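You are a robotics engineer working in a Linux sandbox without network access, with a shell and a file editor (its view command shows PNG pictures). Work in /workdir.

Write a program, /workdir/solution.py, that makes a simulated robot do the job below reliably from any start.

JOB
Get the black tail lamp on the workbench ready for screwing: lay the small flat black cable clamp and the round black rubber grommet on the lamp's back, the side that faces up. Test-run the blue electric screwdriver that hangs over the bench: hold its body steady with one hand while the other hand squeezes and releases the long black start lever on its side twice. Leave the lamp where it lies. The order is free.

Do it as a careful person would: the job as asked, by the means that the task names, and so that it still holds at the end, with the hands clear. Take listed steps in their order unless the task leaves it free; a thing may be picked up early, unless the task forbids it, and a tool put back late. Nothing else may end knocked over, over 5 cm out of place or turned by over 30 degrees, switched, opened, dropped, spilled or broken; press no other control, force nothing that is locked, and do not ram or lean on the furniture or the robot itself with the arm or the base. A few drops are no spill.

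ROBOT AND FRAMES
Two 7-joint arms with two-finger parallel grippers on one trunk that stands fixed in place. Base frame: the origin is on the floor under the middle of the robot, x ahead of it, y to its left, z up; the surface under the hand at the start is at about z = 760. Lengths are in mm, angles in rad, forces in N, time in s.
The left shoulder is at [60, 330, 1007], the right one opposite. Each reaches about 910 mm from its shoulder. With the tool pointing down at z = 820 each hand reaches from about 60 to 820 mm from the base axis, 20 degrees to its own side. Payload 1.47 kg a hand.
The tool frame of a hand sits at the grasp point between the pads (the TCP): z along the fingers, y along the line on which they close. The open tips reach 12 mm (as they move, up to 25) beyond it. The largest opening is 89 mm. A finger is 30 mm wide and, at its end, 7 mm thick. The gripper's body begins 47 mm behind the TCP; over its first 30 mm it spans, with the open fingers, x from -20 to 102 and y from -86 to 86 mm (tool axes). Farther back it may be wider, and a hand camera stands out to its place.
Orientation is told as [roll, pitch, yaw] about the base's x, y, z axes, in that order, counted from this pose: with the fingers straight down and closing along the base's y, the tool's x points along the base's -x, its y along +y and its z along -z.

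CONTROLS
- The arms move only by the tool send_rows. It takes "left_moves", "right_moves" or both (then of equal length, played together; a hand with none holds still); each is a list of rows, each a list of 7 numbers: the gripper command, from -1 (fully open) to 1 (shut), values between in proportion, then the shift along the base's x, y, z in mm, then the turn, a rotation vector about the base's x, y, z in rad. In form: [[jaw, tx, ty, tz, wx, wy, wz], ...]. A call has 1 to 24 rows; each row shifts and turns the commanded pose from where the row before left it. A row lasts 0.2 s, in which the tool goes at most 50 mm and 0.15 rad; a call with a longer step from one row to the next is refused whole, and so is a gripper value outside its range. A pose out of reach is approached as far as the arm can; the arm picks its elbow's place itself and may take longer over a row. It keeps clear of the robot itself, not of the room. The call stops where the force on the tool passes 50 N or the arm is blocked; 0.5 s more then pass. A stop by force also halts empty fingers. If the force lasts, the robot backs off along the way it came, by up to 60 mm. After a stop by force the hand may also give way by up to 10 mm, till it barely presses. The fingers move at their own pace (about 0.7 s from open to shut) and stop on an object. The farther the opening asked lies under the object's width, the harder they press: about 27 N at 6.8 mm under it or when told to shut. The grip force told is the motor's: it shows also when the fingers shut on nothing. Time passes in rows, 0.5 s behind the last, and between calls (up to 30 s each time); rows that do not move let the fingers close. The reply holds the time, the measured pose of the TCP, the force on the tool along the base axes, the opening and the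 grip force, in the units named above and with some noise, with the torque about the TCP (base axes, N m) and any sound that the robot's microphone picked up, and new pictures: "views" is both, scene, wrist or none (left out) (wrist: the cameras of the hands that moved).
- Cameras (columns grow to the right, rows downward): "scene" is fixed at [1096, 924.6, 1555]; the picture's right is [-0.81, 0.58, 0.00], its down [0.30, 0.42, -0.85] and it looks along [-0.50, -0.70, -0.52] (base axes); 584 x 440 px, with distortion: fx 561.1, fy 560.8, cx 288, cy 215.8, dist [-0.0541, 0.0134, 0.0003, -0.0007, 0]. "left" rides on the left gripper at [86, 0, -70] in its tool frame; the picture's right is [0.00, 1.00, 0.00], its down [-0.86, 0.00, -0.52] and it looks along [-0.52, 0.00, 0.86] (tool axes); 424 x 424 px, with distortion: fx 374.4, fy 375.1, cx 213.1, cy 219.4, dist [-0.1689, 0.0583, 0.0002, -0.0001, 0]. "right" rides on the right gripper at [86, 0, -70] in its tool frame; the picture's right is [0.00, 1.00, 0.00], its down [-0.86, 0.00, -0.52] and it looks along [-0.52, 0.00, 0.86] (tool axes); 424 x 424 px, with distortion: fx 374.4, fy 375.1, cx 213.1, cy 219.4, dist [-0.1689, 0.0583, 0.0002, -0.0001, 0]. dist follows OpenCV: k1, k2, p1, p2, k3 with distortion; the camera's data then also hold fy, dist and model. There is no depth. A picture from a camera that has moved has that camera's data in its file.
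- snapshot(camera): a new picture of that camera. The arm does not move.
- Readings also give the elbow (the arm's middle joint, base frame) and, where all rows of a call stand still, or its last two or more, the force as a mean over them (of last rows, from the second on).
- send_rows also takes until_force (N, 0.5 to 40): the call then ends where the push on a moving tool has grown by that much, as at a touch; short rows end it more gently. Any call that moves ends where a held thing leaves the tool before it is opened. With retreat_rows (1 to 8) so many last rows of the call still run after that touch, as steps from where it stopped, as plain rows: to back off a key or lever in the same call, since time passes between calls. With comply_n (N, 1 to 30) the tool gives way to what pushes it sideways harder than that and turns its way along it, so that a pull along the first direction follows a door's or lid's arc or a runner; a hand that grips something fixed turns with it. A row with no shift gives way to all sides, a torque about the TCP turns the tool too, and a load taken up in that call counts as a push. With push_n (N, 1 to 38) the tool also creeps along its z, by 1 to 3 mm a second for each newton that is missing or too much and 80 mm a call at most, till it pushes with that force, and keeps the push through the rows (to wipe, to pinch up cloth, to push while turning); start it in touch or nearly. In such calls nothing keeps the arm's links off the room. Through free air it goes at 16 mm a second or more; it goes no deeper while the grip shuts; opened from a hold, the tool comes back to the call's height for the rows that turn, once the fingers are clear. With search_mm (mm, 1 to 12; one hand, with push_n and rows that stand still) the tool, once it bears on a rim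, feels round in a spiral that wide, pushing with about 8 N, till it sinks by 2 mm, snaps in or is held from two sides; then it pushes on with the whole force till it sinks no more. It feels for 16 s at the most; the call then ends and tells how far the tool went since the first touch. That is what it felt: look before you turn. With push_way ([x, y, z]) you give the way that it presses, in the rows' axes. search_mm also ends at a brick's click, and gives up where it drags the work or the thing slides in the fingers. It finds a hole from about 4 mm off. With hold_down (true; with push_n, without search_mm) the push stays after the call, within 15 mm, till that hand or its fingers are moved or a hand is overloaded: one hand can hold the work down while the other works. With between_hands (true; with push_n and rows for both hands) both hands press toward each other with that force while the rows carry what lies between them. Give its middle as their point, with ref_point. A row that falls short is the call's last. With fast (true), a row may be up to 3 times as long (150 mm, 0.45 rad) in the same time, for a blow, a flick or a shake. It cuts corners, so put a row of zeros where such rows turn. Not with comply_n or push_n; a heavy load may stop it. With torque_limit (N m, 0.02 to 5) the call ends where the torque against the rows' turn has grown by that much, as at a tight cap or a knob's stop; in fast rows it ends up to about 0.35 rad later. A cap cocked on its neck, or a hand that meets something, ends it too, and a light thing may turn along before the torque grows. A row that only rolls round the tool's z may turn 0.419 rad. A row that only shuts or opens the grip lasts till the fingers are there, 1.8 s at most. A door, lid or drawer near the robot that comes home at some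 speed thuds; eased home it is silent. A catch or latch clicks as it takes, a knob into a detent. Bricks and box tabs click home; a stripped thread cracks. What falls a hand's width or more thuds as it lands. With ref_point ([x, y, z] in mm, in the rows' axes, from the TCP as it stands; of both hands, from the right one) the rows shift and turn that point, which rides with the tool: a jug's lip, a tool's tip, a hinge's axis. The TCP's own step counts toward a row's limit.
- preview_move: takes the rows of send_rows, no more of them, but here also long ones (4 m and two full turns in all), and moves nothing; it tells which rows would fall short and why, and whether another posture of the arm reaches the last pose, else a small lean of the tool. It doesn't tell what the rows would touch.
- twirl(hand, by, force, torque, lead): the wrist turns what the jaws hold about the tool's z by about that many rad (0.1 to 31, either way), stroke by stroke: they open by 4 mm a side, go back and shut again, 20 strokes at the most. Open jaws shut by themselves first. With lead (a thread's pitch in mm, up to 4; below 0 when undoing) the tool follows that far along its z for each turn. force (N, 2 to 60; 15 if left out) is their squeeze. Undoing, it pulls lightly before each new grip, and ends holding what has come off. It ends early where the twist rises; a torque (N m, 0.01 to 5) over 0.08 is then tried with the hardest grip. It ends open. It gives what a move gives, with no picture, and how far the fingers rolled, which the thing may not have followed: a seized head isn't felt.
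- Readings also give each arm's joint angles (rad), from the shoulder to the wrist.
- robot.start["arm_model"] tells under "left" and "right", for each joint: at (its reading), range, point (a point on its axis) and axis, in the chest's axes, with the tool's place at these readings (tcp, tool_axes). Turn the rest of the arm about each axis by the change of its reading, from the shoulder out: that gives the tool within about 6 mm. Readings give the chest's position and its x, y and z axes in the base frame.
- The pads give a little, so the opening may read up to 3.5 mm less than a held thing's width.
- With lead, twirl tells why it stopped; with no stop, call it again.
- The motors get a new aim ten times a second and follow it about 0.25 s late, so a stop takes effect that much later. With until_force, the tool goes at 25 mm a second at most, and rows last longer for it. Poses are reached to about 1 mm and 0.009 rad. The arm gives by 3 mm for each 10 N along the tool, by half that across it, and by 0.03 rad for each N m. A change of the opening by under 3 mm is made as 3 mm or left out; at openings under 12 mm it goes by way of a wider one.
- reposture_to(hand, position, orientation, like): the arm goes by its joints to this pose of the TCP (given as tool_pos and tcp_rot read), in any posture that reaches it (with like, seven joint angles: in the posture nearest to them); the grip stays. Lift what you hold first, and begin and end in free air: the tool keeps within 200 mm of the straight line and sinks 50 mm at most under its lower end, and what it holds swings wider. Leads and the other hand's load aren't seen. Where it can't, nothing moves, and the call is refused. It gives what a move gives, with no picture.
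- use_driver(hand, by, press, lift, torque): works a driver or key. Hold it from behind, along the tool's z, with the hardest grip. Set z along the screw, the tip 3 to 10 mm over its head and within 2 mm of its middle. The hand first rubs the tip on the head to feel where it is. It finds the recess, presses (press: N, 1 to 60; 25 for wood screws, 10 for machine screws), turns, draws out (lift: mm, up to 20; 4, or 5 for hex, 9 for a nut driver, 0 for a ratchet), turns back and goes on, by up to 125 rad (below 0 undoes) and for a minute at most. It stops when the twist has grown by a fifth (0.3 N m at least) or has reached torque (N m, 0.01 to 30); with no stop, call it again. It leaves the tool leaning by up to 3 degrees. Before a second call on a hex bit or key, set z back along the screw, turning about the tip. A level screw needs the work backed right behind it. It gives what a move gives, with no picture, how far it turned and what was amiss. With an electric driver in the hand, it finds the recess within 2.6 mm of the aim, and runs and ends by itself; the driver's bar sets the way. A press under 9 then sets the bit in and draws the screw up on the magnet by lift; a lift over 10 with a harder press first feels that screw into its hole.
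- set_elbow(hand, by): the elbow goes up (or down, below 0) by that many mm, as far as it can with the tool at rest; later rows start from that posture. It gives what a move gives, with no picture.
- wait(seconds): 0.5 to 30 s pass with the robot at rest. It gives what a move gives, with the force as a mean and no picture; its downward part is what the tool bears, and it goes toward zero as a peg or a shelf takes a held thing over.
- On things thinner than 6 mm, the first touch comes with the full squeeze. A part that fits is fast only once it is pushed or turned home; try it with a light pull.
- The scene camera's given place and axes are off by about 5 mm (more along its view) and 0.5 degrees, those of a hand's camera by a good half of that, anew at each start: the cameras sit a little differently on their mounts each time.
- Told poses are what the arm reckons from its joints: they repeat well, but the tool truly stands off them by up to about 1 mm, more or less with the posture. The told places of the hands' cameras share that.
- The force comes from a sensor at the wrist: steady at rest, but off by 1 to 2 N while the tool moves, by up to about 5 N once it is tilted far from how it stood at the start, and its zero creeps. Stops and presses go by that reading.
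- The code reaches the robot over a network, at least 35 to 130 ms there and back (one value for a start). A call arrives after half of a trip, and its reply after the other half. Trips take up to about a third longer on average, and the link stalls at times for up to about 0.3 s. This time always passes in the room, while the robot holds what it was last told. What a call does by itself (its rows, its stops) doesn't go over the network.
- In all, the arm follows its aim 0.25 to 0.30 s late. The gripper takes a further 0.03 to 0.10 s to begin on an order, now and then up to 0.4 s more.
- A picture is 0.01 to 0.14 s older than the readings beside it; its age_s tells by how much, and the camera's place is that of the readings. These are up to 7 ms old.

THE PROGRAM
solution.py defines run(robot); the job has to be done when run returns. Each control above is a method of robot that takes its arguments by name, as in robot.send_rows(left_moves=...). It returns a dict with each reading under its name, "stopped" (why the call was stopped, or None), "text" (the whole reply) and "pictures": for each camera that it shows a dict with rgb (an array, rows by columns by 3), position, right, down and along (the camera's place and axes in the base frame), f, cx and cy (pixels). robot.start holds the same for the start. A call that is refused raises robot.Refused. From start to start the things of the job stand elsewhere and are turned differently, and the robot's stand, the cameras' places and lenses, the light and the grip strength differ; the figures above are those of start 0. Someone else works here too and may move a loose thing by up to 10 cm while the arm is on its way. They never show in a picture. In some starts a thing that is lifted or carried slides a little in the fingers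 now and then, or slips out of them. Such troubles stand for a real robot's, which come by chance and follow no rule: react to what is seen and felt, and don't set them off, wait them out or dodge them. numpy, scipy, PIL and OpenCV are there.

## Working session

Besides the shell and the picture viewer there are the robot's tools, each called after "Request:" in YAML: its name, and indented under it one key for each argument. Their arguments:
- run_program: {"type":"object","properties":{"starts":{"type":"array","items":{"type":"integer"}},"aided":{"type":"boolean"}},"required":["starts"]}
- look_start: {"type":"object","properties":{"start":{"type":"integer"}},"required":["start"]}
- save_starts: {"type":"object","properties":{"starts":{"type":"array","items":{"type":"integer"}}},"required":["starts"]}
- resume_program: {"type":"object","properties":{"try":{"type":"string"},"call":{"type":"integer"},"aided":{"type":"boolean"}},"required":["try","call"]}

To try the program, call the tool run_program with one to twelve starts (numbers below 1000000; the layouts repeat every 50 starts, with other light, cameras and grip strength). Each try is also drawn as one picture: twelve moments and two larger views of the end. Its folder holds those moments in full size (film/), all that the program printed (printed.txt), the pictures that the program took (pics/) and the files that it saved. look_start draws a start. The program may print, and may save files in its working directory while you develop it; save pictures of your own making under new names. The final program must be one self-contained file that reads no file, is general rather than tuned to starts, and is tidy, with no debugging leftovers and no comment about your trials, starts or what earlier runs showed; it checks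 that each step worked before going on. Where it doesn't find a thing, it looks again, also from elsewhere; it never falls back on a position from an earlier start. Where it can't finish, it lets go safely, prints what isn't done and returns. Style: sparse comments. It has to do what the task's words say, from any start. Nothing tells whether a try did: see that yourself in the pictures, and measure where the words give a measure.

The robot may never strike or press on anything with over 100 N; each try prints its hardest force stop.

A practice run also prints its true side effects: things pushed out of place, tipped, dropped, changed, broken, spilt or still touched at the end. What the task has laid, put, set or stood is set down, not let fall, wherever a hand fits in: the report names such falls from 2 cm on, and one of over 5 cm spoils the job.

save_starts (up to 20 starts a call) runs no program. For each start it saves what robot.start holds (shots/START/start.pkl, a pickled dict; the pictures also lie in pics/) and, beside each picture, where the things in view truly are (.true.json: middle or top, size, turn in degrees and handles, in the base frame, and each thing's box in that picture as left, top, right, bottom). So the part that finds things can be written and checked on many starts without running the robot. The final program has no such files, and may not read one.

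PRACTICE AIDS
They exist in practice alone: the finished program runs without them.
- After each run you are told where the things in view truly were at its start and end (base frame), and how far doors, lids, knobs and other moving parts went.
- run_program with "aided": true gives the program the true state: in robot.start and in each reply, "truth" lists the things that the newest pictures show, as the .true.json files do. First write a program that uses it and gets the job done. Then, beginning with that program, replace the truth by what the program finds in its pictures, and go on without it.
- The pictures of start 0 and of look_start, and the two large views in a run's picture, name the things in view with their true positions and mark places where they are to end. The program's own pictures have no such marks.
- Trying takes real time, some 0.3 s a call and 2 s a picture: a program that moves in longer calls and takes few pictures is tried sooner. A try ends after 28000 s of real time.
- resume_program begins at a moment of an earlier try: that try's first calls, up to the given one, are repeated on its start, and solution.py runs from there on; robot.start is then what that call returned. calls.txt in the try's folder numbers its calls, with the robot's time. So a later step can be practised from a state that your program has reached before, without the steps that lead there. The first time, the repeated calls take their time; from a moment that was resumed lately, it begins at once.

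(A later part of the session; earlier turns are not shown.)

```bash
            corners = [here] + [np.r_[min(p[0], limit), p[1], max(p[2], CARRY), p[3]] for p in (here, there)] + [there]
            stops = []
            for a, b in zip(corners, corners[1:]):
                n = int(np.ceil(max(np.linalg.norm((b - a)[:3]) / 40, abs(b[3] - a[3]) / 0.125)))
                stops += [a + (b - a) * k / n for k in range(1, n + 1)]
            stops = np.array(stops + [there])
            if self.job.driver_room(stops[:, [0, 1, 3]]).min() > 15:
                break
        self.arrive([(stop[:3], turn_z(stop[3]) @ DOWN) for stop in stops])

    def rise(self):
        if self.position[2] < CARRY - 3:
            self.move([*self.position[:2], CARRY], step=20)

    def park(self):
        spot = np.array([270, 520 * self.side, BENCH + 330])
        if np.linalg.norm(self.position - spot) > 20:
            self.rise()
            self.travel(spot, self.yaw_at(spot, 0.5))

    def look(self):
        picture = self.job.robot.snapshot(camera=self.name)['pictures'][self.name]
        return View(picture, self.axes, self.read('opening'), self.mount)

    def orbit(self, target, z, swings, offset):
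        """Views of the target from all round."""
        centre = np.array([*target[:2], 0.0])
        for _ in range(4):
            centre += (self.shoulder - centre) * max(0, 1 - (665 - offset) / gap(centre, self.shoulder))
            if self.job.driver is not None:
                away = (centre - self.job.driver) * [1, 1, 0]
                centre += away * max(0, (145 + offset) / np.linalg.norm(away) - 1)
        if self.swing(self.position, self.yaw) > np.mean(swings):
            swings = swings[::-1]
        views = []
        for swing in swings:
            yaw = self.yaw_at(centre, swing)
            self.travel(centre - offset * unit(yaw) + [0, 0, z], yaw)
            views.append(self.look())
        return views


class Job:
    SURVEYS = [[(350, 200, 370), (350, -200, 370)], [(420, 90, 330), (400, -300, 330)],
               [(420, 330, 330), (420, -70, 330)], [(290, 250, 400), (290, -250, 400)]]

    def __init__(self, robot):
        self.robot, self.reply = robot, robot.start
        self.left, self.right = Hand(self, 'left'), Hand(self, 'right')
        self.hands = (self.left, self.right)
        self.driver = self.lamp = self.relief = None
        self.survey, self.surveys_done = [], 0
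        self.squeezes = 0
        self.laid, self.bad_spots = {}, []

    def other(self, hand):
        return self.right if hand is self.left else self.left

    def driver_room(self, poses):
        if self.driver is None:
            return np.full(len(poses), 100.0)
        return np.linalg.norm(spread(HAND_PLAN, poses) - self.driver[:2], axis=-1).min(1) - SLEEVE_RADIUS

    # The screwdriver

    def face_ahead(self, pan=0.0, lift=0.0):
        for hand, spot, heading in ((self.left, [430, 270], -0.5), (self.right, [440, -160], 0.65)):
            pose = np.r_[spot, BENCH + 290 + lift], level_axes(heading + pan, 0.2)
            if hand.axes[0, 2] > 0.3 or hand.axes[2, 0] > 0.5:
                hand.move(*pose)
            else:
                hand.reposture(*pose, Hand.LEVEL_POSTURE)

    def find_driver(self):
        seen = {hand: [hand.look()] for hand in self.hands}
        for pan, lift in ((0, 0), (0.4, 30), (-0.4, 30), (0, 100)):
            self.face_ahead(pan, lift)
            for hand in self.hands:
                seen[hand].append(hand.look())
                hand.mount[1] = seen[hand][-1].mount[1] = finger_offset(seen[hand])
            views = [seen[hand][-1] for hand in self.hands]
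            sleeve = spot_sleeve(views)
            if sleeve is not None:
                self.driver = sleeve
                return lever_heading(views, sleeve), seen
        raise Trouble('the screwdriver was not found')

    def driver_poses(self, lever):
        """Which hand holds the barrel and which takes sleeve and lever, with their poses."""
        across = wrap(lever + np.pi / 2) if np.cos(lever + np.pi / 2) > 0 else wrap(lever - np.pi / 2)
        presser = self.right if across > 0 else self.left
        hold_axes = level_axes(across + presser.side * np.pi / 2, 0.22)
        press_axes = level_axes(across, 0.2)
        hold = self.driver - [0, 0, 48] - 11 * hold_axes[:, 2]
        press = self.driver - [0, 0, 6] - 11 * press_axes[:, 2] + 2.4 * unit(lever)
        return (self.other(presser), hold, hold_axes), (presser, press, press_axes)

    def test_driver(self):
        lever, seen = self.find_driver()
        for hand, position, axes in self.driver_poses(lever):
            hand.move(position - 120 * axes[:, 2] + [0, 0, 20], axes)
            seen[hand].append(hand.look())
            hand.mount[1] = seen[hand][-1].mount[1] = finger_offset(seen[hand])
        views = [seen[hand][-1] for hand in self.hands]
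        sleeve = spot_sleeve(views)
        if sleeve is None:
            raise Trouble('the screwdriver was lost from sight')
        self.driver, lever = sleeve, lever_heading(views, sleeve)
        (holder, hold, hold_axes), (presser, press, press_axes) = self.driver_poses(lever)
        try:
            self.straddle(holder, hold, hold_axes, 55)
            holder.set_opening(0)
            if not holder.grips(27):
                raise Trouble("the hand did not get hold of the screwdriver's body")
            self.straddle(presser, press, press_axes, 58)
            self.squeeze_twice(holder, presser)
        finally:
            for hand, position, axes in ((presser, press, press_axes), (holder, hold, hold_axes)):
                hand.set_opening(58)
                if gap(hand.position, position) < 90:
                    hand.move(position - 100 * axes[:, 2], axes, step=20)
            for hand in self.hands:
                hand.asked = OPEN
            self.face_ahead()

    def straddle(self, hand, position, axes, opening):
        hand.asked = opening
        hand.move(position - 60 * axes[:, 2], axes)
        if hand.feel(position, axes, 5, 12) or np.linalg.norm(hand.position - position) > 5:
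            raise Trouble(f'the {hand.name} hand could not get round the screwdriver')

    def squeeze_twice(self, holder, presser):
        for _ in range(4):
            if not holder.grips(27):
                raise Trouble('the hold on the screwdriver was lost')
            presser.set_opening(0, rows=4)
            heard, width = str(self.reply.get('heard', '')), presser.read('opening')
            presser.set_opening(50, rows=4)
            if presser.read('opening') < 42:
                raise Trouble('the fingers did not come off the lever')
            if 'click' in heard + str(self.reply.get('heard', '')):
                self.squeezes += 1
            elif 30 < width < 37:
                presser.move(presser.position - [0, 0, 3])
            else:
                raise Trouble('the fingers missed the lever')
            if self.squeezes == 2:
                return
        raise Trouble('the lever did not click')

    # The bench

    def look_over_bench(self):
        spots = self.SURVEYS[self.surveys_done % len(self.SURVEYS)]
        self.surveys_done += 1
        for hand, spot in zip(self.hands, spots):
            spot = np.add(spot, [0, 0, BENCH])
            if hand.axes[2, 2] > -0.95:
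                hand.reposture(spot, DOWN, Hand.DOWN_POSTURE)
            else:
                if hand.side * hand.position[1] > 400:
                    self.other(hand).park()
                hand.rise()
                hand.travel(spot, hand.yaw_at(spot, max(0.2, hand.swing(spot, 0))))
        self.survey = [hand.look() for hand in self.hands]

    def hand_for(self, *points):
        hand = min(self.hands, key=lambda h: max(gap(p, h.shoulder) for p in points))
        self.other(hand).park()
        return hand

    def find_lamp(self):
        for _ in self.SURVEYS:
            found = spot_lamp(self.survey, (500, 0), (280, 500)) if self.survey else []
            if found and found[0][1] > 0.4:
                self.lamp = found[0][0]
                return
            self.look_over_bench()
        raise Trouble('the lamp was not found')

    def inspect_lamp(self, hand):
        self.relief = None
        for _ in range(3):
            views = hand.orbit(self.lamp, BENCH + 210, np.linspace(0.4, 5.2, 6), 15)
            found = ranked([fit_lamp(views, self.lamp)] + spot_lamp(views, self.lamp, (200, 200))[:1])
            pose, score = fit_lamp(views, found[0][0], (5, 2.5), align=True)
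            moved, self.lamp = gap(pose, self.lamp), pose
            if score < 0.35:
                self.survey = []
                self.find_lamp()
                self.other(hand).park()
            elif moved < 35:
                hand.mount = views[0].mount
                self.relief = Relief(views, pose, BACK, pose)
                for x, y, radius, height in POSTS:
                    self.relief.add(posed(ring(radius, height) + [x, y, 0], pose, BACK))
                return views
        raise Trouble('the lamp could not be made out from close by')

    def guesses(self, part):
        """Likely places of the part, from ever new looks over the bench."""
        tried = []
        for _ in range(len(self.SURVEYS) + 1):
            found = spot_part(self.survey, part, (500, 0), (280, 500)) if self.survey else []
            for pose, score in found[:2]:
                if score > 0.42 and all(gap(pose, other) > 15 for other in tried):
                    tried.append(pose)
                    yield pose
            self.look_over_bench()

    def find_part(self, part):
        for pose in self.guesses(part):
            for _ in range(3):
                hand = self.hand_for(pose, self.lamp)
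                if self.relief is None:
                    self.inspect_lamp(hand)
                views = hand.orbit(pose, BENCH + 165, np.linspace(0.4, 4.0, 4), 0)
                found = spot_part(views[-1:], part, pose, (140, 140), 4)
                if not found or found[0][1] < 0.3:
                    found = spot_part(views, part, pose, (140, 140), 4)
                if not found:
                    break
                better, score = fit_part(views, part, found[0][0], (4, 2), align=True)
                moved, pose = gap(better, pose), better
                if moved < 25 and score > 0.45:
                    hand.mount = views[0].mount
                    return hand, pose, views
                if found[0][1] < 0.45:
                    break
        raise Trouble(f'the {part.name} was not found')

    def usable(self, hand, poses):
        swings = np.array([hand.swing(pose, pose[2]) for pose in poses])
        poses[:, 2] = [hand.yaw_at(pose, swing) for pose, swing in zip(poses, swings)]
        return (swings > 0.25) & (swings < 4.5) & (self.driver_room(poses) > 22), swings

    def plan_grip(self, hand, part, pose, views):
        relief = Relief(views, pose, BENCH + 3, self.lamp)
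        relief.remove(posed(part.shape, pose), 4)
        relief.add(posed(LAMP, self.lamp))
        plans = []
        for grip in part.grips:
            for play in (14, 8):
                slides = np.tile([0, -part.slide / 2, part.slide / 2, -part.slide, part.slide], 2)
                yaws = pose[2] + grip.turn + np.repeat([0, np.pi], 5)
                poses = np.array([[*(pose[:2] - slide * unit(yaw)[:2]), yaw] for slide, yaw in zip(slides, yaws)])
                fine, swings = self.usable(hand, poses)
                room = relief.hand_room(poses, grip.width + play, BENCH + grip.lift)
                marks = np.minimum(room, 7) - 0.3 * np.abs(slides) - 0.2 * swings + 0.15 * play - 0.15 * grip.width
                plans += [((poses[i], grip, play, slides[i], room[i]), marks[i]) for i in np.flatnonzero(fine)]
        if not plans:
            raise Trouble(f'no way to take the {part.name}')
        return ranked(plans)[0][0]

    def pick(self, part):
        hand, pose, views = self.find_part(part)
        spot, grip, play, slide, room = self.plan_grip(hand, part, pose, views)
        hand.asked = grip.width + play
        axes, reach = turn_z(spot[2]) @ DOWN, tip_reach(hand.asked)
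        hand.travel([*spot[:2], CARRY], spot[2])
        for tips in (BENCH + 45, BENCH + 6):
            if on_mat([hand.look()], posed(part.shape, pose), 4) < 0.1 and room > 3:
                raise Trouble(f'the {part.name} has moved')
            if hand.feel([*spot[:2], tips + reach], axes, 5, 8):
                raise Trouble(f'the fingers met something on the way to the {part.name}')
        if not hand.feel([*spot[:2], BENCH - 5 + reach], axes, 1, 3):
            raise Trouble('the bench was not felt')
        floor = hand.tips
        hand.move([*spot[:2], floor + grip.lift + tip_reach(grip.width)], axes)
        hand.set_opening(0)
        if not hand.grips(grip.width):
            raise Trouble(f'the grip missed the {part.name}')
        hand.holding = part
        if room < 2:
            self.relief = None
        hand.rise()
        held = posed(part.shape, [slide, 0, pose[2] - spot[2]], 0)
        return hand, grip, held

    def spots(self, hand, held, grip):
        """Hand poses over the lamp's back, marked by the room round part and fingers."""
        places = posed(plane((0, 0), (30, 56), 2, 0).reshape(-1, 3), self.lamp)
        poses = np.array([[x, y, yaw] for yaw in np.radians(np.arange(0, 180, 12)) for x, y, _ in places])
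        poses[:, 2] += self.lamp[2]
        return poses

    def plan_spot(self, hand, part, grip, held):
        poses, marks = self.rate_spots(hand, grip, held)
        for bad in self.bad_spots:
            marks -= 12 * (np.linalg.norm(poses[:, :2] - bad[:2], axis=1) < 12)
        waiting = [p for p in PARTS if p is not part and p.name not in self.laid]
        if waiting:
            marks = marks + 1.5 * np.minimum(self.room_left(poses, marks, held, waiting[0]) - marks, 0)
        return poses[np.argmax(marks)], marks.max()

    def rate_spots(self, hand, grip, held):
        """Hand poses over the lamp's back, marked by the room round the part and the fingers."""
        places = posed(plane((0, -4), (28, 56), 2, 0).reshape(-1, 3), self.lamp)
        poses = np.array([[x, y, yaw] for yaw in np.radians(np.arange(0, 360, 15)) for x, y, _ in places])
        if hand is not None:
            poses = poses[self.usable(hand, poses)[0]]
        body = np.vstack([held[cv2.convexHull(held[:, :2].astype(np.float32), returnPoints=False)[:, 0]]])
        body = np.vstack([body, (body + np.roll(body, 1, 0)) / 2])
        body = np.vstack([body.mean(0) + share * (body - body.mean(0)) for share in (1, 0.6, 0.2)])
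        room = np.minimum(self.relief.room(body, poses, BACK + 1),
                          self.relief.hand_room(poses, grip.width + 7, BACK + grip.lift + 1.5))
        inland = ndimage.distance_transform_edt(self.relief.mask(posed(lamp_outline(9, 0), self.lamp)))
        margin = sample(inland.astype(np.float32), self.relief.pixels(spread(body, poses))).min(1)
        marks = np.minimum(room, 6) + 0.2 * np.clip(room - 6, 0, 10) + 0.15 * np.minimum(margin, 15)
        return poses, marks - np.maximum(4 - margin, 0) - 100 * (margin < 1)

    def room_left(self, poses, marks, held, part):
        """For each of the best poses, the mark of the best spot that it leaves for the other part."""
        grip = part.grips[0]
        later, later_marks = self.rate_spots(None, grip, posed(part.shape, [0, 0, -grip.turn], 0))
        keep = np.argsort(-later_marks)[:3000]
        later, later_marks = later[keep], later_marks[keep]
        c, s = np.cos(later[:, 2:]), np.sin(later[:, 2:])
        left = np.full(len(poses), -100.0)
        for i in np.argsort(-marks)[:3000:3]:
            d = spread(held, poses[i:i + 1]) - later[:, None, :2]
            x = np.abs(c * d[..., 0] + s * d[..., 1]) - 15
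            y = np.abs(c * d[..., 1] - s * d[..., 0]) - grip.width / 2 - 11
            room = np.maximum(x, y).min(1)
            left[i] = np.minimum(later_marks, np.minimum(room, 6) + 0.2 * np.clip(room - 6, 0, 10) + 2.2).max()
        return left

    def put(self, hand, part, grip, held):
        for _ in range(4):
            if self.relief is None:
                self.inspect_lamp(hand)
            spot, _ = self.plan_spot(hand, part, grip, held)
            axes, reach = turn_z(spot[2]) @ DOWN, tip_reach(grip.width)
            hand.travel([*spot[:2], CARRY + 10], spot[2])
            pose, score = fit_lamp([hand.look()], self.lamp, (8, 3))
            if gap(pose, self.lamp) > 7 or abs(pose[2] - self.lamp[2]) > 0.12 or score < 0.2:
                self.relief = None
                continue
            rest = BACK + grip.lift + reach
            touched = hand.feel([*spot[:2], rest + 14], axes, 5, 5) or hand.feel([*spot[:2], rest - 5], axes, 1, 2.5)
            if not hand.grips(grip.width):
                raise Trouble(f'the {part.name} slipped out of the fingers')
            if touched and hand.position[2] < rest + 8:
                hand.set_opening(grip.width + 7)
                hand.holding = None
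                self.laid[part.name] = posed(held, spot, BACK)
                self.relief = None
                hand.move(hand.position + [0, 0, 30], step=8)
                hand.rise()
                hand.asked = OPEN
                return
            self.bad_spots.append(spot)
            hand.rise()
        raise Trouble(f'no free place for the {part.name} on the lamp')

    def lay_parts(self):
        self.look_over_bench()
        self.find_lamp()
        for part in PARTS:
            for _ in range(3):
                try:
                    hand, grip, held = self.pick(part)
                    self.put(hand, part, grip, held)
                    self.inspect_lamp(hand)
                    for points in self.laid.values():
                        self.relief.add(points)
                    break
                except Trouble as trouble:
                    print(trouble)
                    self.survey = []
                    for hand in self.hands:
                        hand.set_opening(max(hand.read('opening') + 8, 20))
                        hand.rise()
                        hand.asked = OPEN
        for hand in self.hands:
            hand.park()


def run(robot):
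    job = Job(robot)
    job.test_driver()
    job.lay_parts()
E
cat > devtail.py <<'E'


# ---- development only
import pickle as _pk, time as _tm, traceback as _tb
_LOG = {'views': [], 'ev': []}
_T = {}
def _fmt(x):
    if isinstance(x, (tuple, list)): return '(' + ' '.join(_fmt(i) for i in x[:6]) + ')'
    if isinstance(x, np.ndarray): return str(np.round(x, 2).tolist()) if x.size < 7 else 'arr'
    if isinstance(x, (float, np.floating)): return f'{x:.2f}'
    if isinstance(x, Hand): return x.name
    if isinstance(x, View): return 'v'
    if isinstance(x, dict): return 'dict'
    return str(x)[:20]
class _Proxy:
    def __init__(s, r): s.r = r; s.start = r.start; s.Refused = r.Refused; s.n = 0; s.f = open('trace.txt', 'w'); s.note(r.start)
    def say(s, *a): print(*a, file=s.f, flush=True)
    def note(s, rep):
        for t in rep.get('truth') or []: _T[t['name']] = t
    def __getattr__(s, name):
        def call(**kw):
            rep = getattr(s.r, name)(**kw); s.n += 1; s.note(rep)
            if name in ('send_rows', 'reposture_to'):
                h = kw.get('hand') or ('left' if 'left_moves' in kw else 'right')
                s.say(f"  #{s.n} t{rep['t']} {h[0]} n{len(kw.get(h+'_moves', []))} uf{kw.get('until_force','-')} p{rep[h+'_tool_pos']} F{rep[h+'_force']} o{rep[h+'_opening']} g{rep[h+'_gripper_force']}", rep['stopped'] or '', rep.get('heard', ''))
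            return rep
        return call
_run = run
def run(robot):
    P = _Proxy(robot)
    oi = View.__init__
    def vi(self, picture, axes, opening, mount):
        self.idx = len(_LOG['views'])
        _LOG['views'].append(dict(pic=dict(picture), axes=axes, opening=opening, mount=np.array(mount), call=P.n, truth=dict(_T)))
        P.say(f'  view {self.idx}')
        oi(self, picture, axes, opening, mount)
    View.__init__ = vi
    def trace(owner, name):
        fn = owner[name] if isinstance(owner, dict) else getattr(owner, name)
        def w(*a, **k):
            try: out = fn(*a, **k)
            except Exception as e:
                P.say(name, 'RAISED', repr(e)); raise
            idx = [v.idx for x in (a + (out if isinstance(out, tuple) else (out,))) if isinstance(x, list) for v in x if isinstance(v, View)]
            if name not in ('fit_lamp', 'fit_part') or k.get('align') or len(a) > 2 and name == 'fit_lamp':
                P.say(name, idx, _fmt(out), _fmt(a[0][0].mount) if k.get('align') else '')
                _LOG['ev'].append((name, idx, out if name in ('fit_lamp', 'fit_part') else None))
            if name == 'plan_spot': _LOG['ev'].append(('spot', a[0].relief.top.astype(np.float32), a[0].lamp, out, a[3].width, a[4]))
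            return out
        if isinstance(owner, dict): owner[name] = w
        else: setattr(owner, name, w)
    for n in ('fit_lamp', 'fit_part', 'spot_lamp', 'spot_part', 'spot_sleeve', 'lever_heading', 'finger_offset', 'on_back'):
        if n in globals(): trace(globals(), n)
    for n in ('plan_grip', 'plan_spot', 'pick', 'put', 'inspect_lamp', 'test_driver'): trace(Job, n)
    try: _run(P)
    except Exception: _tb.print_exc()
    finally:
        _LOG['truth'] = dict(_T); _pk.dump(_LOG, open('log.pkl', 'wb'))
        for n in ('black tail lamp', 'black cable clamp', 'rubber grommet'):
            if n in _T: P.say('TRUE', n, _T[n]['centre'], _T[n]['yaw'], _T[n]['tilt'])
E
python3 - <<'E'
s=open('main.py').read()
a=s.index("    def spots(self"); b=s.index("    def plan_spot")
s=s[:a]+s[b:]
s=s.replace("feet = posed(POSTS[:7] * [1, 1, 0, 0.3] @ np.eye(4)[:, [0, 1, 3]].reshape(4, 3), pose, BACK)","feet = posed(POSTS[:7, [0, 1, 3]] * [1, 1, 0.3], pose, BACK)")
open('main.py','w').write(s)
E
cat > t2.py <<'E'
from dat import *
from main import *
import time
def V(p): return View(p,p['tcp'][1],p['opening'],np.zeros(3))
def err(p,L,mod=360): return (p[:2]-L['centre'][:2]).round(1).tolist()+[int(round((np.degrees(p[2])-L['yaw']+mod/2)%mod-mod/2))]
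for s in sets():
    D=get(s); d=D['pics']; T=D['truth']
    sur=[V(d['sur_l']),V(d['sur_r'])]
    t=time.time(); f=spot_lamp(sur,(500,0),(280,500)); L=T['black tail lamp']
    print(s,'lamp',[(err(p,L),round(float(sc),2)) for p,sc in f[:3]],round(time.time()-t,1))
    vs=[V(d[f'lampg{k}']) for k in range(4)]
    p,sc=fit_lamp(vs,f[0][0]); p,sc=fit_lamp(vs,p,(5,2.5),align=True); print('    orbit',err(p,L),round(sc,2),vs[0].mount.round(1),round(post_shade(vs,p,2.5),2))
    o=[finger_offset([V(d[k+h]) for k in ('sur','far','near')]) for h in ('_l','_r')]
    for k in ('far','near'):
        vs=[V(d[k+'_l']),V(d[k+'_r'])]
        for v,x in zip(vs,o): v.mount[1]=x
        c=spot_sleeve(vs); print('    ',k,np.round(o,1),(c-T['electric screwdriver']['centre']).round(1),np.degrees(lever_heading(vs,c)).round())
E
python3 t2.py
```

```text
0 lamp [([-1.4, 1.7, 1], 1.33), ([2.7, 6.4, 177], 0.53), ([-258.6, -408.5, -142], 0.36)] 0.9
    orbit [0.5, -0.3, 0] 1.27 [-1.2 -1.3  0. ] 0.61
     far [-1.3  0.7] [ -1.3  -0.8 -20.3] -36.0
     near [-1.3  0.7] [ -0.4  -1.2 -20.9] -38.0
1 lamp [([2.2, 1.4, -1], 0.72), ([0.3, 6.7, 172], 0.42), ([446.9, -378.7, 30], 0.42)] 0.8
    orbit [0.1, 0.2, -1] 0.82 [ 0.8 -1.4  0. ] 0.58
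     far [-2.1  0.5] [ -1.9   0.9 -19. ] -30.0
     near [-2.1  0.5] [ -1.1   0.2 -18.2] -34.0
2 lamp [([1.4, -3.5, 0], 1.13), ([-2.0, -2.7, 178], 0.55), ([-149.8, -220.4, -97], 0.47)] 0.8
    orbit [-1.1, 0.2, 0] 1.09 [2.1 3.3 0. ] 0.64
     far [ 2.6 -1.6] [  0.5   1.6 -25.8] -34.0
     near [ 2.6 -1.6] [ -0.8   2.1 -22.5] -34.0
3 lamp [([1.8, 2.8, 1], 0.9), ([1.6, 1.1, -176], 0.51), ([-148.9, -353.6, 176], 0.48)] 0.8
    orbit [-0.2, -0.7, 0] 0.97 [-1.8 -1.3  0. ] 0.59
     far [-0.9 -1.4] [  2.6  -2.7 -23.4] -30.0
     near [-0.9 -1.4] [  2.   -2.3 -23.5] -38.0
23 lamp [([0.7, -1.0, 1], 1.13), ([-0.2, -6.4, -180], 0.44), ([-109.0, -252.8, -6], 0.4)] 0.8
    orbit [-0.4, -0.6, 0] 0.85 [-4.3  0.2  0. ] 0.55
     far [-0.4 -0.1] [ -4.2  -0.2 -18.5] -34.0
     near [-0.4 -0.1] [ -1.   -1.7 -20. ] -40.0
26 lamp [([-0.2, -0.2, -1], 1.07), ([-10.1, -4.0, 177], 0.57), ([-312.0, -472.3, -150], 0.43)] 0.8
    orbit [-0.3, -0.6, 0] 1.09 [ 1.2 -1.   0. ] 0.64
     far [-1.2 -2.7] [  3.   -0.7 -20.8] -26.0
     near [-1.2 -2.7] [  1.1   0.4 -20.8] -30.0
```

```bash
cd /workdir && ls && wc -l main.py && sed -n 1,420p main.py
```

```text
base.py
dat.py
devtail.py
gather.py
geo.py
kin.py
main.py
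mont.py
pics
runs
shots
show.py
solution.py
start0
summ.py
t1.py
t2.py
v
vis.py
vis_old.py
916 main.py
"""Test-run the hanging screwdriver, then lay the cable clamp and the grommet on the lamp's back."""
import warnings
from collections import namedtuple

import cv2
import numpy as np
from scipy import ndimage
from scipy.optimize import minimize
from scipy.spatial.transform import Rotation

BENCH = 760.0
BACK = BENCH + 34
CARRY = BENCH + 140
OPEN = 88.8
REACH = 705.0
DOWN = np.diag([-1.0, 1.0, -1.0])
SLEEVE_RADIUS, SLEEVE_LENGTH = 13.7, 55.0


class Trouble(Exception):
    pass


# Geometry

def unit(angle):
    return np.array([np.cos(angle), np.sin(angle), 0.0])


def wrap(angle):
    return (angle + np.pi) % (2 * np.pi) - np.pi


def turn_z(angle):
    c, s = np.cos(angle), np.sin(angle)
    return np.array([[c, -s, 0], [s, c, 0], [0, 0, 1.0]])


def level_axes(heading, dip):
    """Tool axes with the fingers pointing along heading and the camera on top."""
    z = np.cos(dip) * unit(heading) - [0, 0, np.sin(dip)]
    y = unit(heading - np.pi / 2)
    return np.column_stack([np.cross(y, z), y, z])


def tip_reach(opening):
    return np.sqrt(55 ** 2 - (35.5 - (OPEN - opening) / 2) ** 2) - 30


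def ring(radius, z, n=20):
    return np.array([radius * unit(a) + [0, 0, z] for a in np.arange(n) * 2 * np.pi / n])


def box(x, y, z0, z1):
    return np.array([[i * x / 2, j * y / 2, z] for i in (-1, 1) for j in (-1, 1) for z in (z0, z1)])


def patch(x, y0, y1, step=3.5):
    xs = np.linspace(-x, x, int(2 * x / step) + 2)
    ys = np.linspace(y0, y1, int((y1 - y0) / step) + 2)
    return np.array([[a, b, 0] for a in xs for b in ys])


def plane(centre, half, step, z):
    xs = centre[0] + np.arange(-half[0], half[0] + step / 2, step)
    ys = centre[1] + np.arange(-half[1], half[1] + step / 2, step)
    return np.stack(np.broadcast_arrays(xs[None], ys[:, None], float(z)), -1)


def posed(shape, pose, z=BENCH):
    return shape @ turn_z(pose[2]).T + [pose[0], pose[1], z]


def spread(shape, poses):
    """Plan positions of a shape's points at each of many poses."""
    c, s = np.cos(poses[:, 2:]), np.sin(poses[:, 2:])
    return np.stack([poses[:, :1] + c * shape[:, 0] - s * shape[:, 1],
                     poses[:, 1:2] + s * shape[:, 0] + c * shape[:, 1]], -1)


def gap(a, b):
    return float(np.hypot(a[0] - b[0], a[1] - b[1]))


def lamp_outline(inset, z):
    nose = [(inset - 47) * unit(a) + [0, -36, z] for a in np.linspace(0, np.pi, 15)]
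    heel = [[side * (x - inset), y - inset, z] for side in (-1, 1) for x, y in ((50, 78), (45, 83))]
    return np.vstack([nose, heel])


LAMP = np.vstack([lamp_outline(2, 5), lamp_outline(0, 14), lamp_outline(2.5, 28), lamp_outline(6, 34)])
# x, y, radius, height above the back
POSTS = np.array([[0, -58, 4, 10], [-36, 65, 3.5, 13], [36, 65, 3.5, 13], [-15, 55, 3, 12], [-15, 73, 3, 12],
                  [9, 66, 9, 14], [0, -44, 3, 6], [29, 30, 2.5, 4], [27, -35, 2.5, 2], [-27, -35, 2.5, 2]])
GROMMET = np.vstack([ring(13, 0), ring(14, 4), ring(14, 11), ring(10, 19)])
CLAMP = np.vstack([box(11, 28, 0, 3.5), box(11, 9, 0, 6)])
HAND_PLAN = np.vstack([patch(14, -86, 86, 28), patch(62, -25, 25, 25), patch(23, -22, 22, 22) - [82, 0, 0]])

# A grip: yaw from the part's own, width between the pads, tips above the part's base
Grip = namedtuple('Grip', 'turn width lift')
Part = namedtuple('Part', 'name shape height turns grips slide')
PARTS = [
    Part('cable clamp', CLAMP, 6, np.radians(np.arange(0, 180, 15)),
         [Grip(np.pi / 2, 11, 0.8), Grip(0, 28, 0.6)], 7),
    Part('rubber grommet', GROMMET, 19, [0.0],
         [Grip(a, 28, 3.0) for a in np.radians(np.arange(0, 180, 15))], 3),
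]


# Pictures

def ramp(values, zero, one):
    return np.clip((values - zero) / (one - zero), 0, 1).astype(np.float32)


def disc(radius):
    return cv2.getStructuringElement(cv2.MORPH_ELLIPSE, (2 * radius + 1,) * 2)


def sample(image, pixels):
    flat = np.asarray(pixels, np.float32).reshape(-1, 2)
    padded = np.vstack([flat, np.zeros((-len(flat) % 512, 2), np.float32)]).reshape(-1, 512, 2)
    return cv2.remap(image, padded, None, cv2.INTER_LINEAR).ravel()[:len(flat)].reshape(pixels.shape[:-1])


class View:
    """One picture of a hand's camera, and the pixel maps drawn from it."""

    def __init__(self, picture, axes, opening, mount):
        self.origin = np.asarray(picture['position'], float)
        self.frame = np.array([picture['right'], picture['down'], picture['along']], float)
        self.focal = np.array([picture['f'], picture.get('fy', picture['f'])])
        self.centre = np.array([picture['cx'], picture['cy']])
        self.dist = np.asarray(picture.get('dist', np.zeros(5)), float)
        self.axes, self.mount = axes, np.zeros(3)
        self.draw_layers(cv2.GaussianBlur(np.asarray(picture['rgb'], np.float32), (0, 0), 0.8))
        self.hide_fingers(opening)
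        self.mount = np.array(mount, float)

    def draw_layers(self, rgb):
        r, g, b = cv2.split(rgb)
        chroma, blueness = (g - r) / (g + r + 8), (b - g) / (b + g + 8)
        green = (chroma > 0.17) & (np.abs(blueness) < 0.13)
        if green.sum() < 500:
            raise Trouble('the bench mat is not in view')
        level, tint, shade = (np.median(layer[green]) for layer in (chroma, blueness, g))
        plain = ramp(np.abs(blueness - tint), 0.14, 0.08) * ramp(chroma, -0.2, -0.1)
        self.mat = plain * ramp(chroma, 0.08, level - 0.06) * ramp(g / shade, 0.35, 0.55)
        self.grey = plain * (1 - self.mat) * ramp(g / shade, 2.2, 1.7)
        self.black = self.grey * ramp(g / shade, 1.3, 1.0)
        self.blue = ramp(blueness - tint, 0.08, 0.14) * ramp(chroma, 0.2, 0.28) * ramp(b / shade, 0.6, 0.9)
        light = np.log(cv2.GaussianBlur(rgb.mean(2), (0, 0), 0.6) + 12)
        self.slope = np.hypot(cv2.Sobel(light, -1, 1, 0), cv2.Sobel(light, -1, 0, 1)) / 8
        self.hollow = cv2.morphologyEx(light, cv2.MORPH_BLACKHAT, disc(8))
        self.light = light

    def hide_fingers(self, opening):
        self.open = np.ones_like(self.mat)
        tcp = self.origin - self.axes @ [86, 0, -70]
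        for side in (-1, 1):
            finger = np.array([[x, side * (opening / 2 + y), tip_reach(opening) + z] for x in (-18, 19)
                               for y, z in ((-4, 3), (11, 3), (24, -35), (24, -55), (-4, -55))])
            self.open[self.hull_mask(tcp + finger @ self.axes.T) > 0] = 0
        if opening < 32:
            held = box(36, opening, -10, tip_reach(opening) + 12)
            self.open[self.hull_mask(tcp + held @ self.axes.T) > 0] = 0

    def place(self):
        return self.origin + self.axes @ self.mount

    def project(self, points):
        p = (points - self.place()) @ self.frame.T
        depth = np.maximum(p[..., 2], 1e-3)
        x, y = p[..., 0] / depth, p[..., 1] / depth
        k1, k2, p1, p2, k3 = self.dist
        r2 = np.minimum(x * x + y * y, 1.3)
        gain = 1 + r2 * (k1 + r2 * (k2 + r2 * k3))
        u = x * gain + 2 * p1 * x * y + p2 * (r2 + 2 * x * x)
        v = y * gain + p1 * (r2 + 2 * y * y) + 2 * p2 * x * y
        return np.clip(np.stack([u, v], -1) * self.focal + self.centre, -3000, 3000).astype(np.float32)

    def ray(self, pixel):
        k = np.array([[self.focal[0], 0, self.centre[0]], [0, self.focal[1], self.centre[1]], [0, 0, 1]])
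        x, y = cv2.undistortPoints(np.array([[pixel]], float), k, self.dist)[0, 0]
        way = np.array([x, y, 1.0]) @ self.frame
        return way / np.linalg.norm(way)

    def hull(self, points):
        return cv2.convexHull(self.project(points))[:, 0]

    def hull_mask(self, points):
        return cv2.fillConvexPoly(np.zeros(self.mat.shape, np.uint8), np.round(self.hull(points)).astype(np.int32), 1)

    def rim(self, points, reach):
        """Pixels just inside and just outside the outline of a convex body."""
        hull = self.hull(points)
        loop = np.vstack([hull, hull[:1]])
        along = np.r_[0, np.cumsum(np.linalg.norm(np.diff(loop, axis=0), axis=1))]
        at = (np.arange(96) + 0.5) / 96 * along[-1]
        rim = np.stack([np.interp(at, along, loop[:, i]) for i in (0, 1)], -1)
        tangent = np.roll(rim, -1, 0) - np.roll(rim, 1, 0)
        out = tangent[:, ::-1] * [1, -1] / (np.linalg.norm(tangent, axis=1, keepdims=True) + 1e-6)
        out *= np.sign(np.sum(out * (rim - rim.mean(0))))
        pixels = reach * self.focal[0] / np.linalg.norm(points.mean(0) - self.place())
        offsets = pixels * np.array([0.15, 0.4, 0.7, 1.0])[:, None, None] * out
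        return rim - offsets, rim + offsets


def finger_offset(views):
    """How far the camera sits sideways off its told place, from the symmetry of the open fingers."""
    fingers = np.min([view.black for view in views], 0) > 0.5
    centre, middles = views[0].centre, []
    split = int(centre[0])
    for row in fingers[int(centre[1]) + 85:int(centre[1]) + 125]:
        left, right = np.flatnonzero(row[:split]), np.flatnonzero(row[split:])
        if len(left) and len(right):
            middles.append((left[-1] + split + right[0]) / 2)
    offset = (centre[0] - np.median(middles)) * 122 / views[0].focal[0] if middles else 0.0
    return float(offset) if abs(offset) < 8 else 0.0


# Finding the lamp and the parts

def on_mat(views, points, reach, layer='black'):
    """How cleanly a body's outline parts the given layer from the mat."""
    total = weight = 0.0
    for view in views:
        inside, outside = view.rim(points, reach)
        seen = sample(view.open, outside).min(0)
        total += seen @ (sample(getattr(view, layer), inside) + sample(view.mat, outside) - 1).mean(0)
        weight += seen.sum()
    return total / max(weight, 60)


def post_shade(views, pose, reach):
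    """How dark the flanks of the lamp's posts show, against the back beside them."""
    feet = posed(POSTS[:7, [0, 1, 3]] * [1, 1, 0.3], pose, BACK)
    total = weight = 0.0
    for view in views:
        toward = (view.place() - feet) * [1, 1, 0]
        toward /= np.linalg.norm(toward, axis=1, keepdims=True)
        flanks = feet + 0.8 * POSTS[:7, 2:3] * toward
        pixels = view.project(flanks + ring(reach / 3, 0, 6)[:, None])
        seen = sample(view.open, pixels)
        total += np.sum(seen * np.minimum(sample(view.hollow, pixels), 0.7))
        weight += seen.sum()
    return total / max(weight, 24)


def lamp_mark(views, pose, reach):
    return on_mat(views, posed(LAMP, pose), reach, 'grey') + post_shade(views, pose, reach)


def fit(views, mark, pose, span, reaches, align=False):
    """Climb mark(pose, reach) over x, y and turn; with align, also over the camera's offset on its mount."""
    def cost(q):
        if align:
            for view in views:
                view.mount = np.array([q[3], q[4], 0])
        return -mark(np.array([q[0], q[1], q[2] / span]), reach) + 4e-4 * np.sum(q[3:] ** 2)

    q = np.r_[pose[:2], pose[2] * span, views[0].mount[:2] if align else []]
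    for reach in reaches:
        simplex = np.vstack([q, q + np.eye(len(q)) * reach / 2])
        q = minimize(cost, q, method='Nelder-Mead',
                     options={'initial_simplex': simplex, 'xatol': 0.05, 'fatol': 3e-4, 'maxfev': 250}).x
    score = -cost(q)
    return np.array([q[0], q[1], q[2] / span]), score


def fit_lamp(views, pose, reaches=(10, 4), align=False):
    return fit(views, lambda p, reach: lamp_mark(views, p, reach), pose, 80, reaches, align)


def fit_part(views, part, pose, reaches=(4,), align=False):
    return fit(views, lambda p, reach: on_mat(views, posed(part.shape, p), reach), pose, 14, reaches, align)


def footprint(shape, angle, step, half, grow=0.0):
    size = 2 * int(half / step) + 1
    corners = cv2.convexHull((posed(shape, [0, 0, angle])[:, :2] / step + size // 2).astype(np.float32))
    mask = cv2.fillConvexPoly(np.zeros((size, size), np.uint8), np.round(corners * 16).astype(np.int32), 1, shift=4)
    return (ndimage.distance_transform_edt(1 - mask) * step <= grow).astype(np.float32)


def top_map(views, grid, layer):
    """Mean over the views of a pixel map, laid on a level grid, and where any view saw it."""
    total = weight = 0
    for view in views:
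        pixels = view.project(grid)
        seen = sample(view.open, pixels)
        total, weight = total + seen * sample(getattr(view, layer), pixels), weight + seen
    return (total / np.maximum(weight, 1e-3)).astype(np.float32), (weight > 0.5).astype(np.float32)


def blobs(views, shape, grid, turns, count, layer):
    """Poses where a blob of the shape's plan stands on free mat, best first."""
    step = grid[0, 1, 0] - grid[0, 0, 0]
    (blob, seen), (mat, _) = top_map(views, grid, layer), top_map(views, grid, 'mat')
    span = np.linalg.norm(shape[:, :2], axis=1).max()
    scores = []
    for turn in turns:
        inner, near, far = (footprint(shape, turn, step, span + 16, grow) for grow in (0, 2, 7 + span / 12))
        body, moat = (cv2.filter2D(m * seen, -1, k) / np.maximum(cv2.filter2D(seen, -1, k), 0.7 * k.sum())
                      for m, k in ((blob, inner), (mat, far - near)))
        scores.append(body ** 2 * moat)
    best, which = np.max(scores, 0), np.argmax(scores, 0)
    poses = []
    while len(poses) < count and best.max() > 0.1:
        i = np.unravel_index(best.argmax(), best.shape)
        poses.append(np.array([*grid[i][:2], turns[which[i]]]))
        best[np.linalg.norm(grid - grid[i], axis=-1) < span] = 0
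    return poses


def ranked(fits):
    return sorted(fits, key=lambda found: -found[1])


def spot_lamp(views, centre, half):
    poses = blobs(views, LAMP, plane(centre, half, 4, BACK - 8), np.radians(np.arange(0, 360, 10)), 3, 'grey')
    return ranked(fit_lamp(views, pose + [0, 0, flip]) for pose in poses for flip in (0, np.pi))


def spot_part(views, part, centre, half, count=6):
    poses = blobs(views, part.shape, plane(centre, half, 1.5, BENCH + part.height / 2), part.turns, count, 'black')
    return ranked(fit_part(views, part, pose) for pose in poses)


# What stands in the way

class Relief:
    """Heights of whatever stands or arches over a square of bench, carved from several views."""

    HALF = 110

    def __init__(self, views, centre, floor, lamp):
        self.grid = plane(centre, (self.HALF, self.HALF), 1, 0)
        masks = [self.clutter(view, lamp) for view in views]
        heights = np.arange(floor + 4, BENCH + 102, 2)
        cells = np.array([self.carve(views, masks, z) for z in heights])
        labels, count = ndimage.label(cells, np.ones((3, 3, 3)))
        real = np.bincount(labels.ravel(), minlength=count + 1) > 400
        real[np.unique(labels[0])] = True
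        self.cells, self.heights = cells & real[labels], heights
        self.top = (self.cells * heights[:, None, None]).max(0)

    @staticmethod
    def clutter(view, lamp):
        rough = cv2.morphologyEx(((view.slope > 0.045) | (view.hollow > 0.25)).astype(np.uint8),
                                 cv2.MORPH_CLOSE, disc(4))
        on_lamp = view.hull_mask(posed(LAMP, lamp)) > 0
        near_edge = cv2.dilate(rough, disc(5)) > 0
        return cv2.dilate(np.where(on_lamp, rough, near_edge & (view.mat < 0.5)).astype(np.uint8), disc(1))

    def carve(self, views, masks, z):
        free = seen = 0
        for view, mask in zip(views, masks):
            pixels = view.project(self.grid + [0, 0, z])
            in_view = sample(view.open, pixels) > 0.9
            free, seen = free + (in_view & (sample(mask, pixels) == 0)), seen + in_view
        return (free == 0) & (seen >= min(3, len(views) - 1))

    def pixels(self, points):
        return (points[..., :2] - self.grid[0, 0, :2]).astype(np.float32)

    def mask(self, points, grow=0):
        hull = np.round(cv2.convexHull(self.pixels(points))).astype(np.int32)
        return cv2.dilate(cv2.fillConvexPoly(np.zeros(self.top.shape, np.uint8), hull, 1), disc(grow)) > 0

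    def add(self, points):
        self.top = np.maximum(self.top, self.mask(points) * points[:, 2].max())

    def remove(self, points, grow):
        own = self.mask(points, grow) & (self.heights < points[:, 2].max() + 4 * grow)[:, None, None]
        self.cells &= ~own
        self.top = (self.cells * self.heights[:, None, None]).max(0)

    def room(self, shape, poses, z):
        """Least signed distance from the shape, lowered to z at each pose, to anything higher."""
        blocked = self.top > z
        if not blocked.any():
            return np.full(len(poses), 50.0)
        field = ndimage.distance_transform_edt(~blocked) - ndimage.distance_transform_edt(blocked)
        pixels = np.clip(self.pixels(spread(shape, poses)), 0, 2 * self.HALF)
        distances = sample(field.astype(np.float32), pixels)
        return distances.min(1) - 25 * np.mean(distances < 0, 1)

    def hand_room(self, poses, opening, tips):
        """The same for both fingers and their knuckles."""
        rooms = []
        for height, half, inner, outer in ((0, 15, 0, 7), (6, 9, 7, 13), (30, 13, 0, 18), (44, 7, 18, 34),
                                           (56, 7, 34, 55)):
            side = patch(half, opening / 2 + inner, opening / 2 + outer, 4.5)
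            rooms.append(self.room(np.vstack([side, -side]), poses, tips + height) + height / 15)
        return np.min(rooms, 0)


# Finding the screwdriver

def blue_patches(view):
    patches = []
    for contour in cv2.findContours((view.blue > 0.5).astype(np.uint8), cv2.RETR_EXTERNAL, cv2.CHAIN_APPROX_NONE)[0]:
        m = cv2.moments(cv2.convexHull(contour))
        if m['m00'] > 120:
            patches.append((view.ray([m['m10'] / m['m00'], m['m01'] / m['m00']]), m['m00']))
    return patches


def sleeve_misfit(view, point, ray, area):
    sleeve = np.vstack([ring(SLEEVE_RADIUS, z) for z in (-SLEEVE_LENGTH / 2, SLEEVE_LENGTH / 2)]) + point
    ratio = area / max(cv2.contourArea(view.hull(sleeve)), 1)
    return np.linalg.norm(np.cross(point - view.place(), ray)) / 10 + abs(np.log(ratio)) / 0.5


def spot_sleeve(views):
    """Middle of the blue sleeve from two views, or None."""
    found = []
    for first in blue_patches(views[0]):
        for second in blue_patches(views[1]):
```

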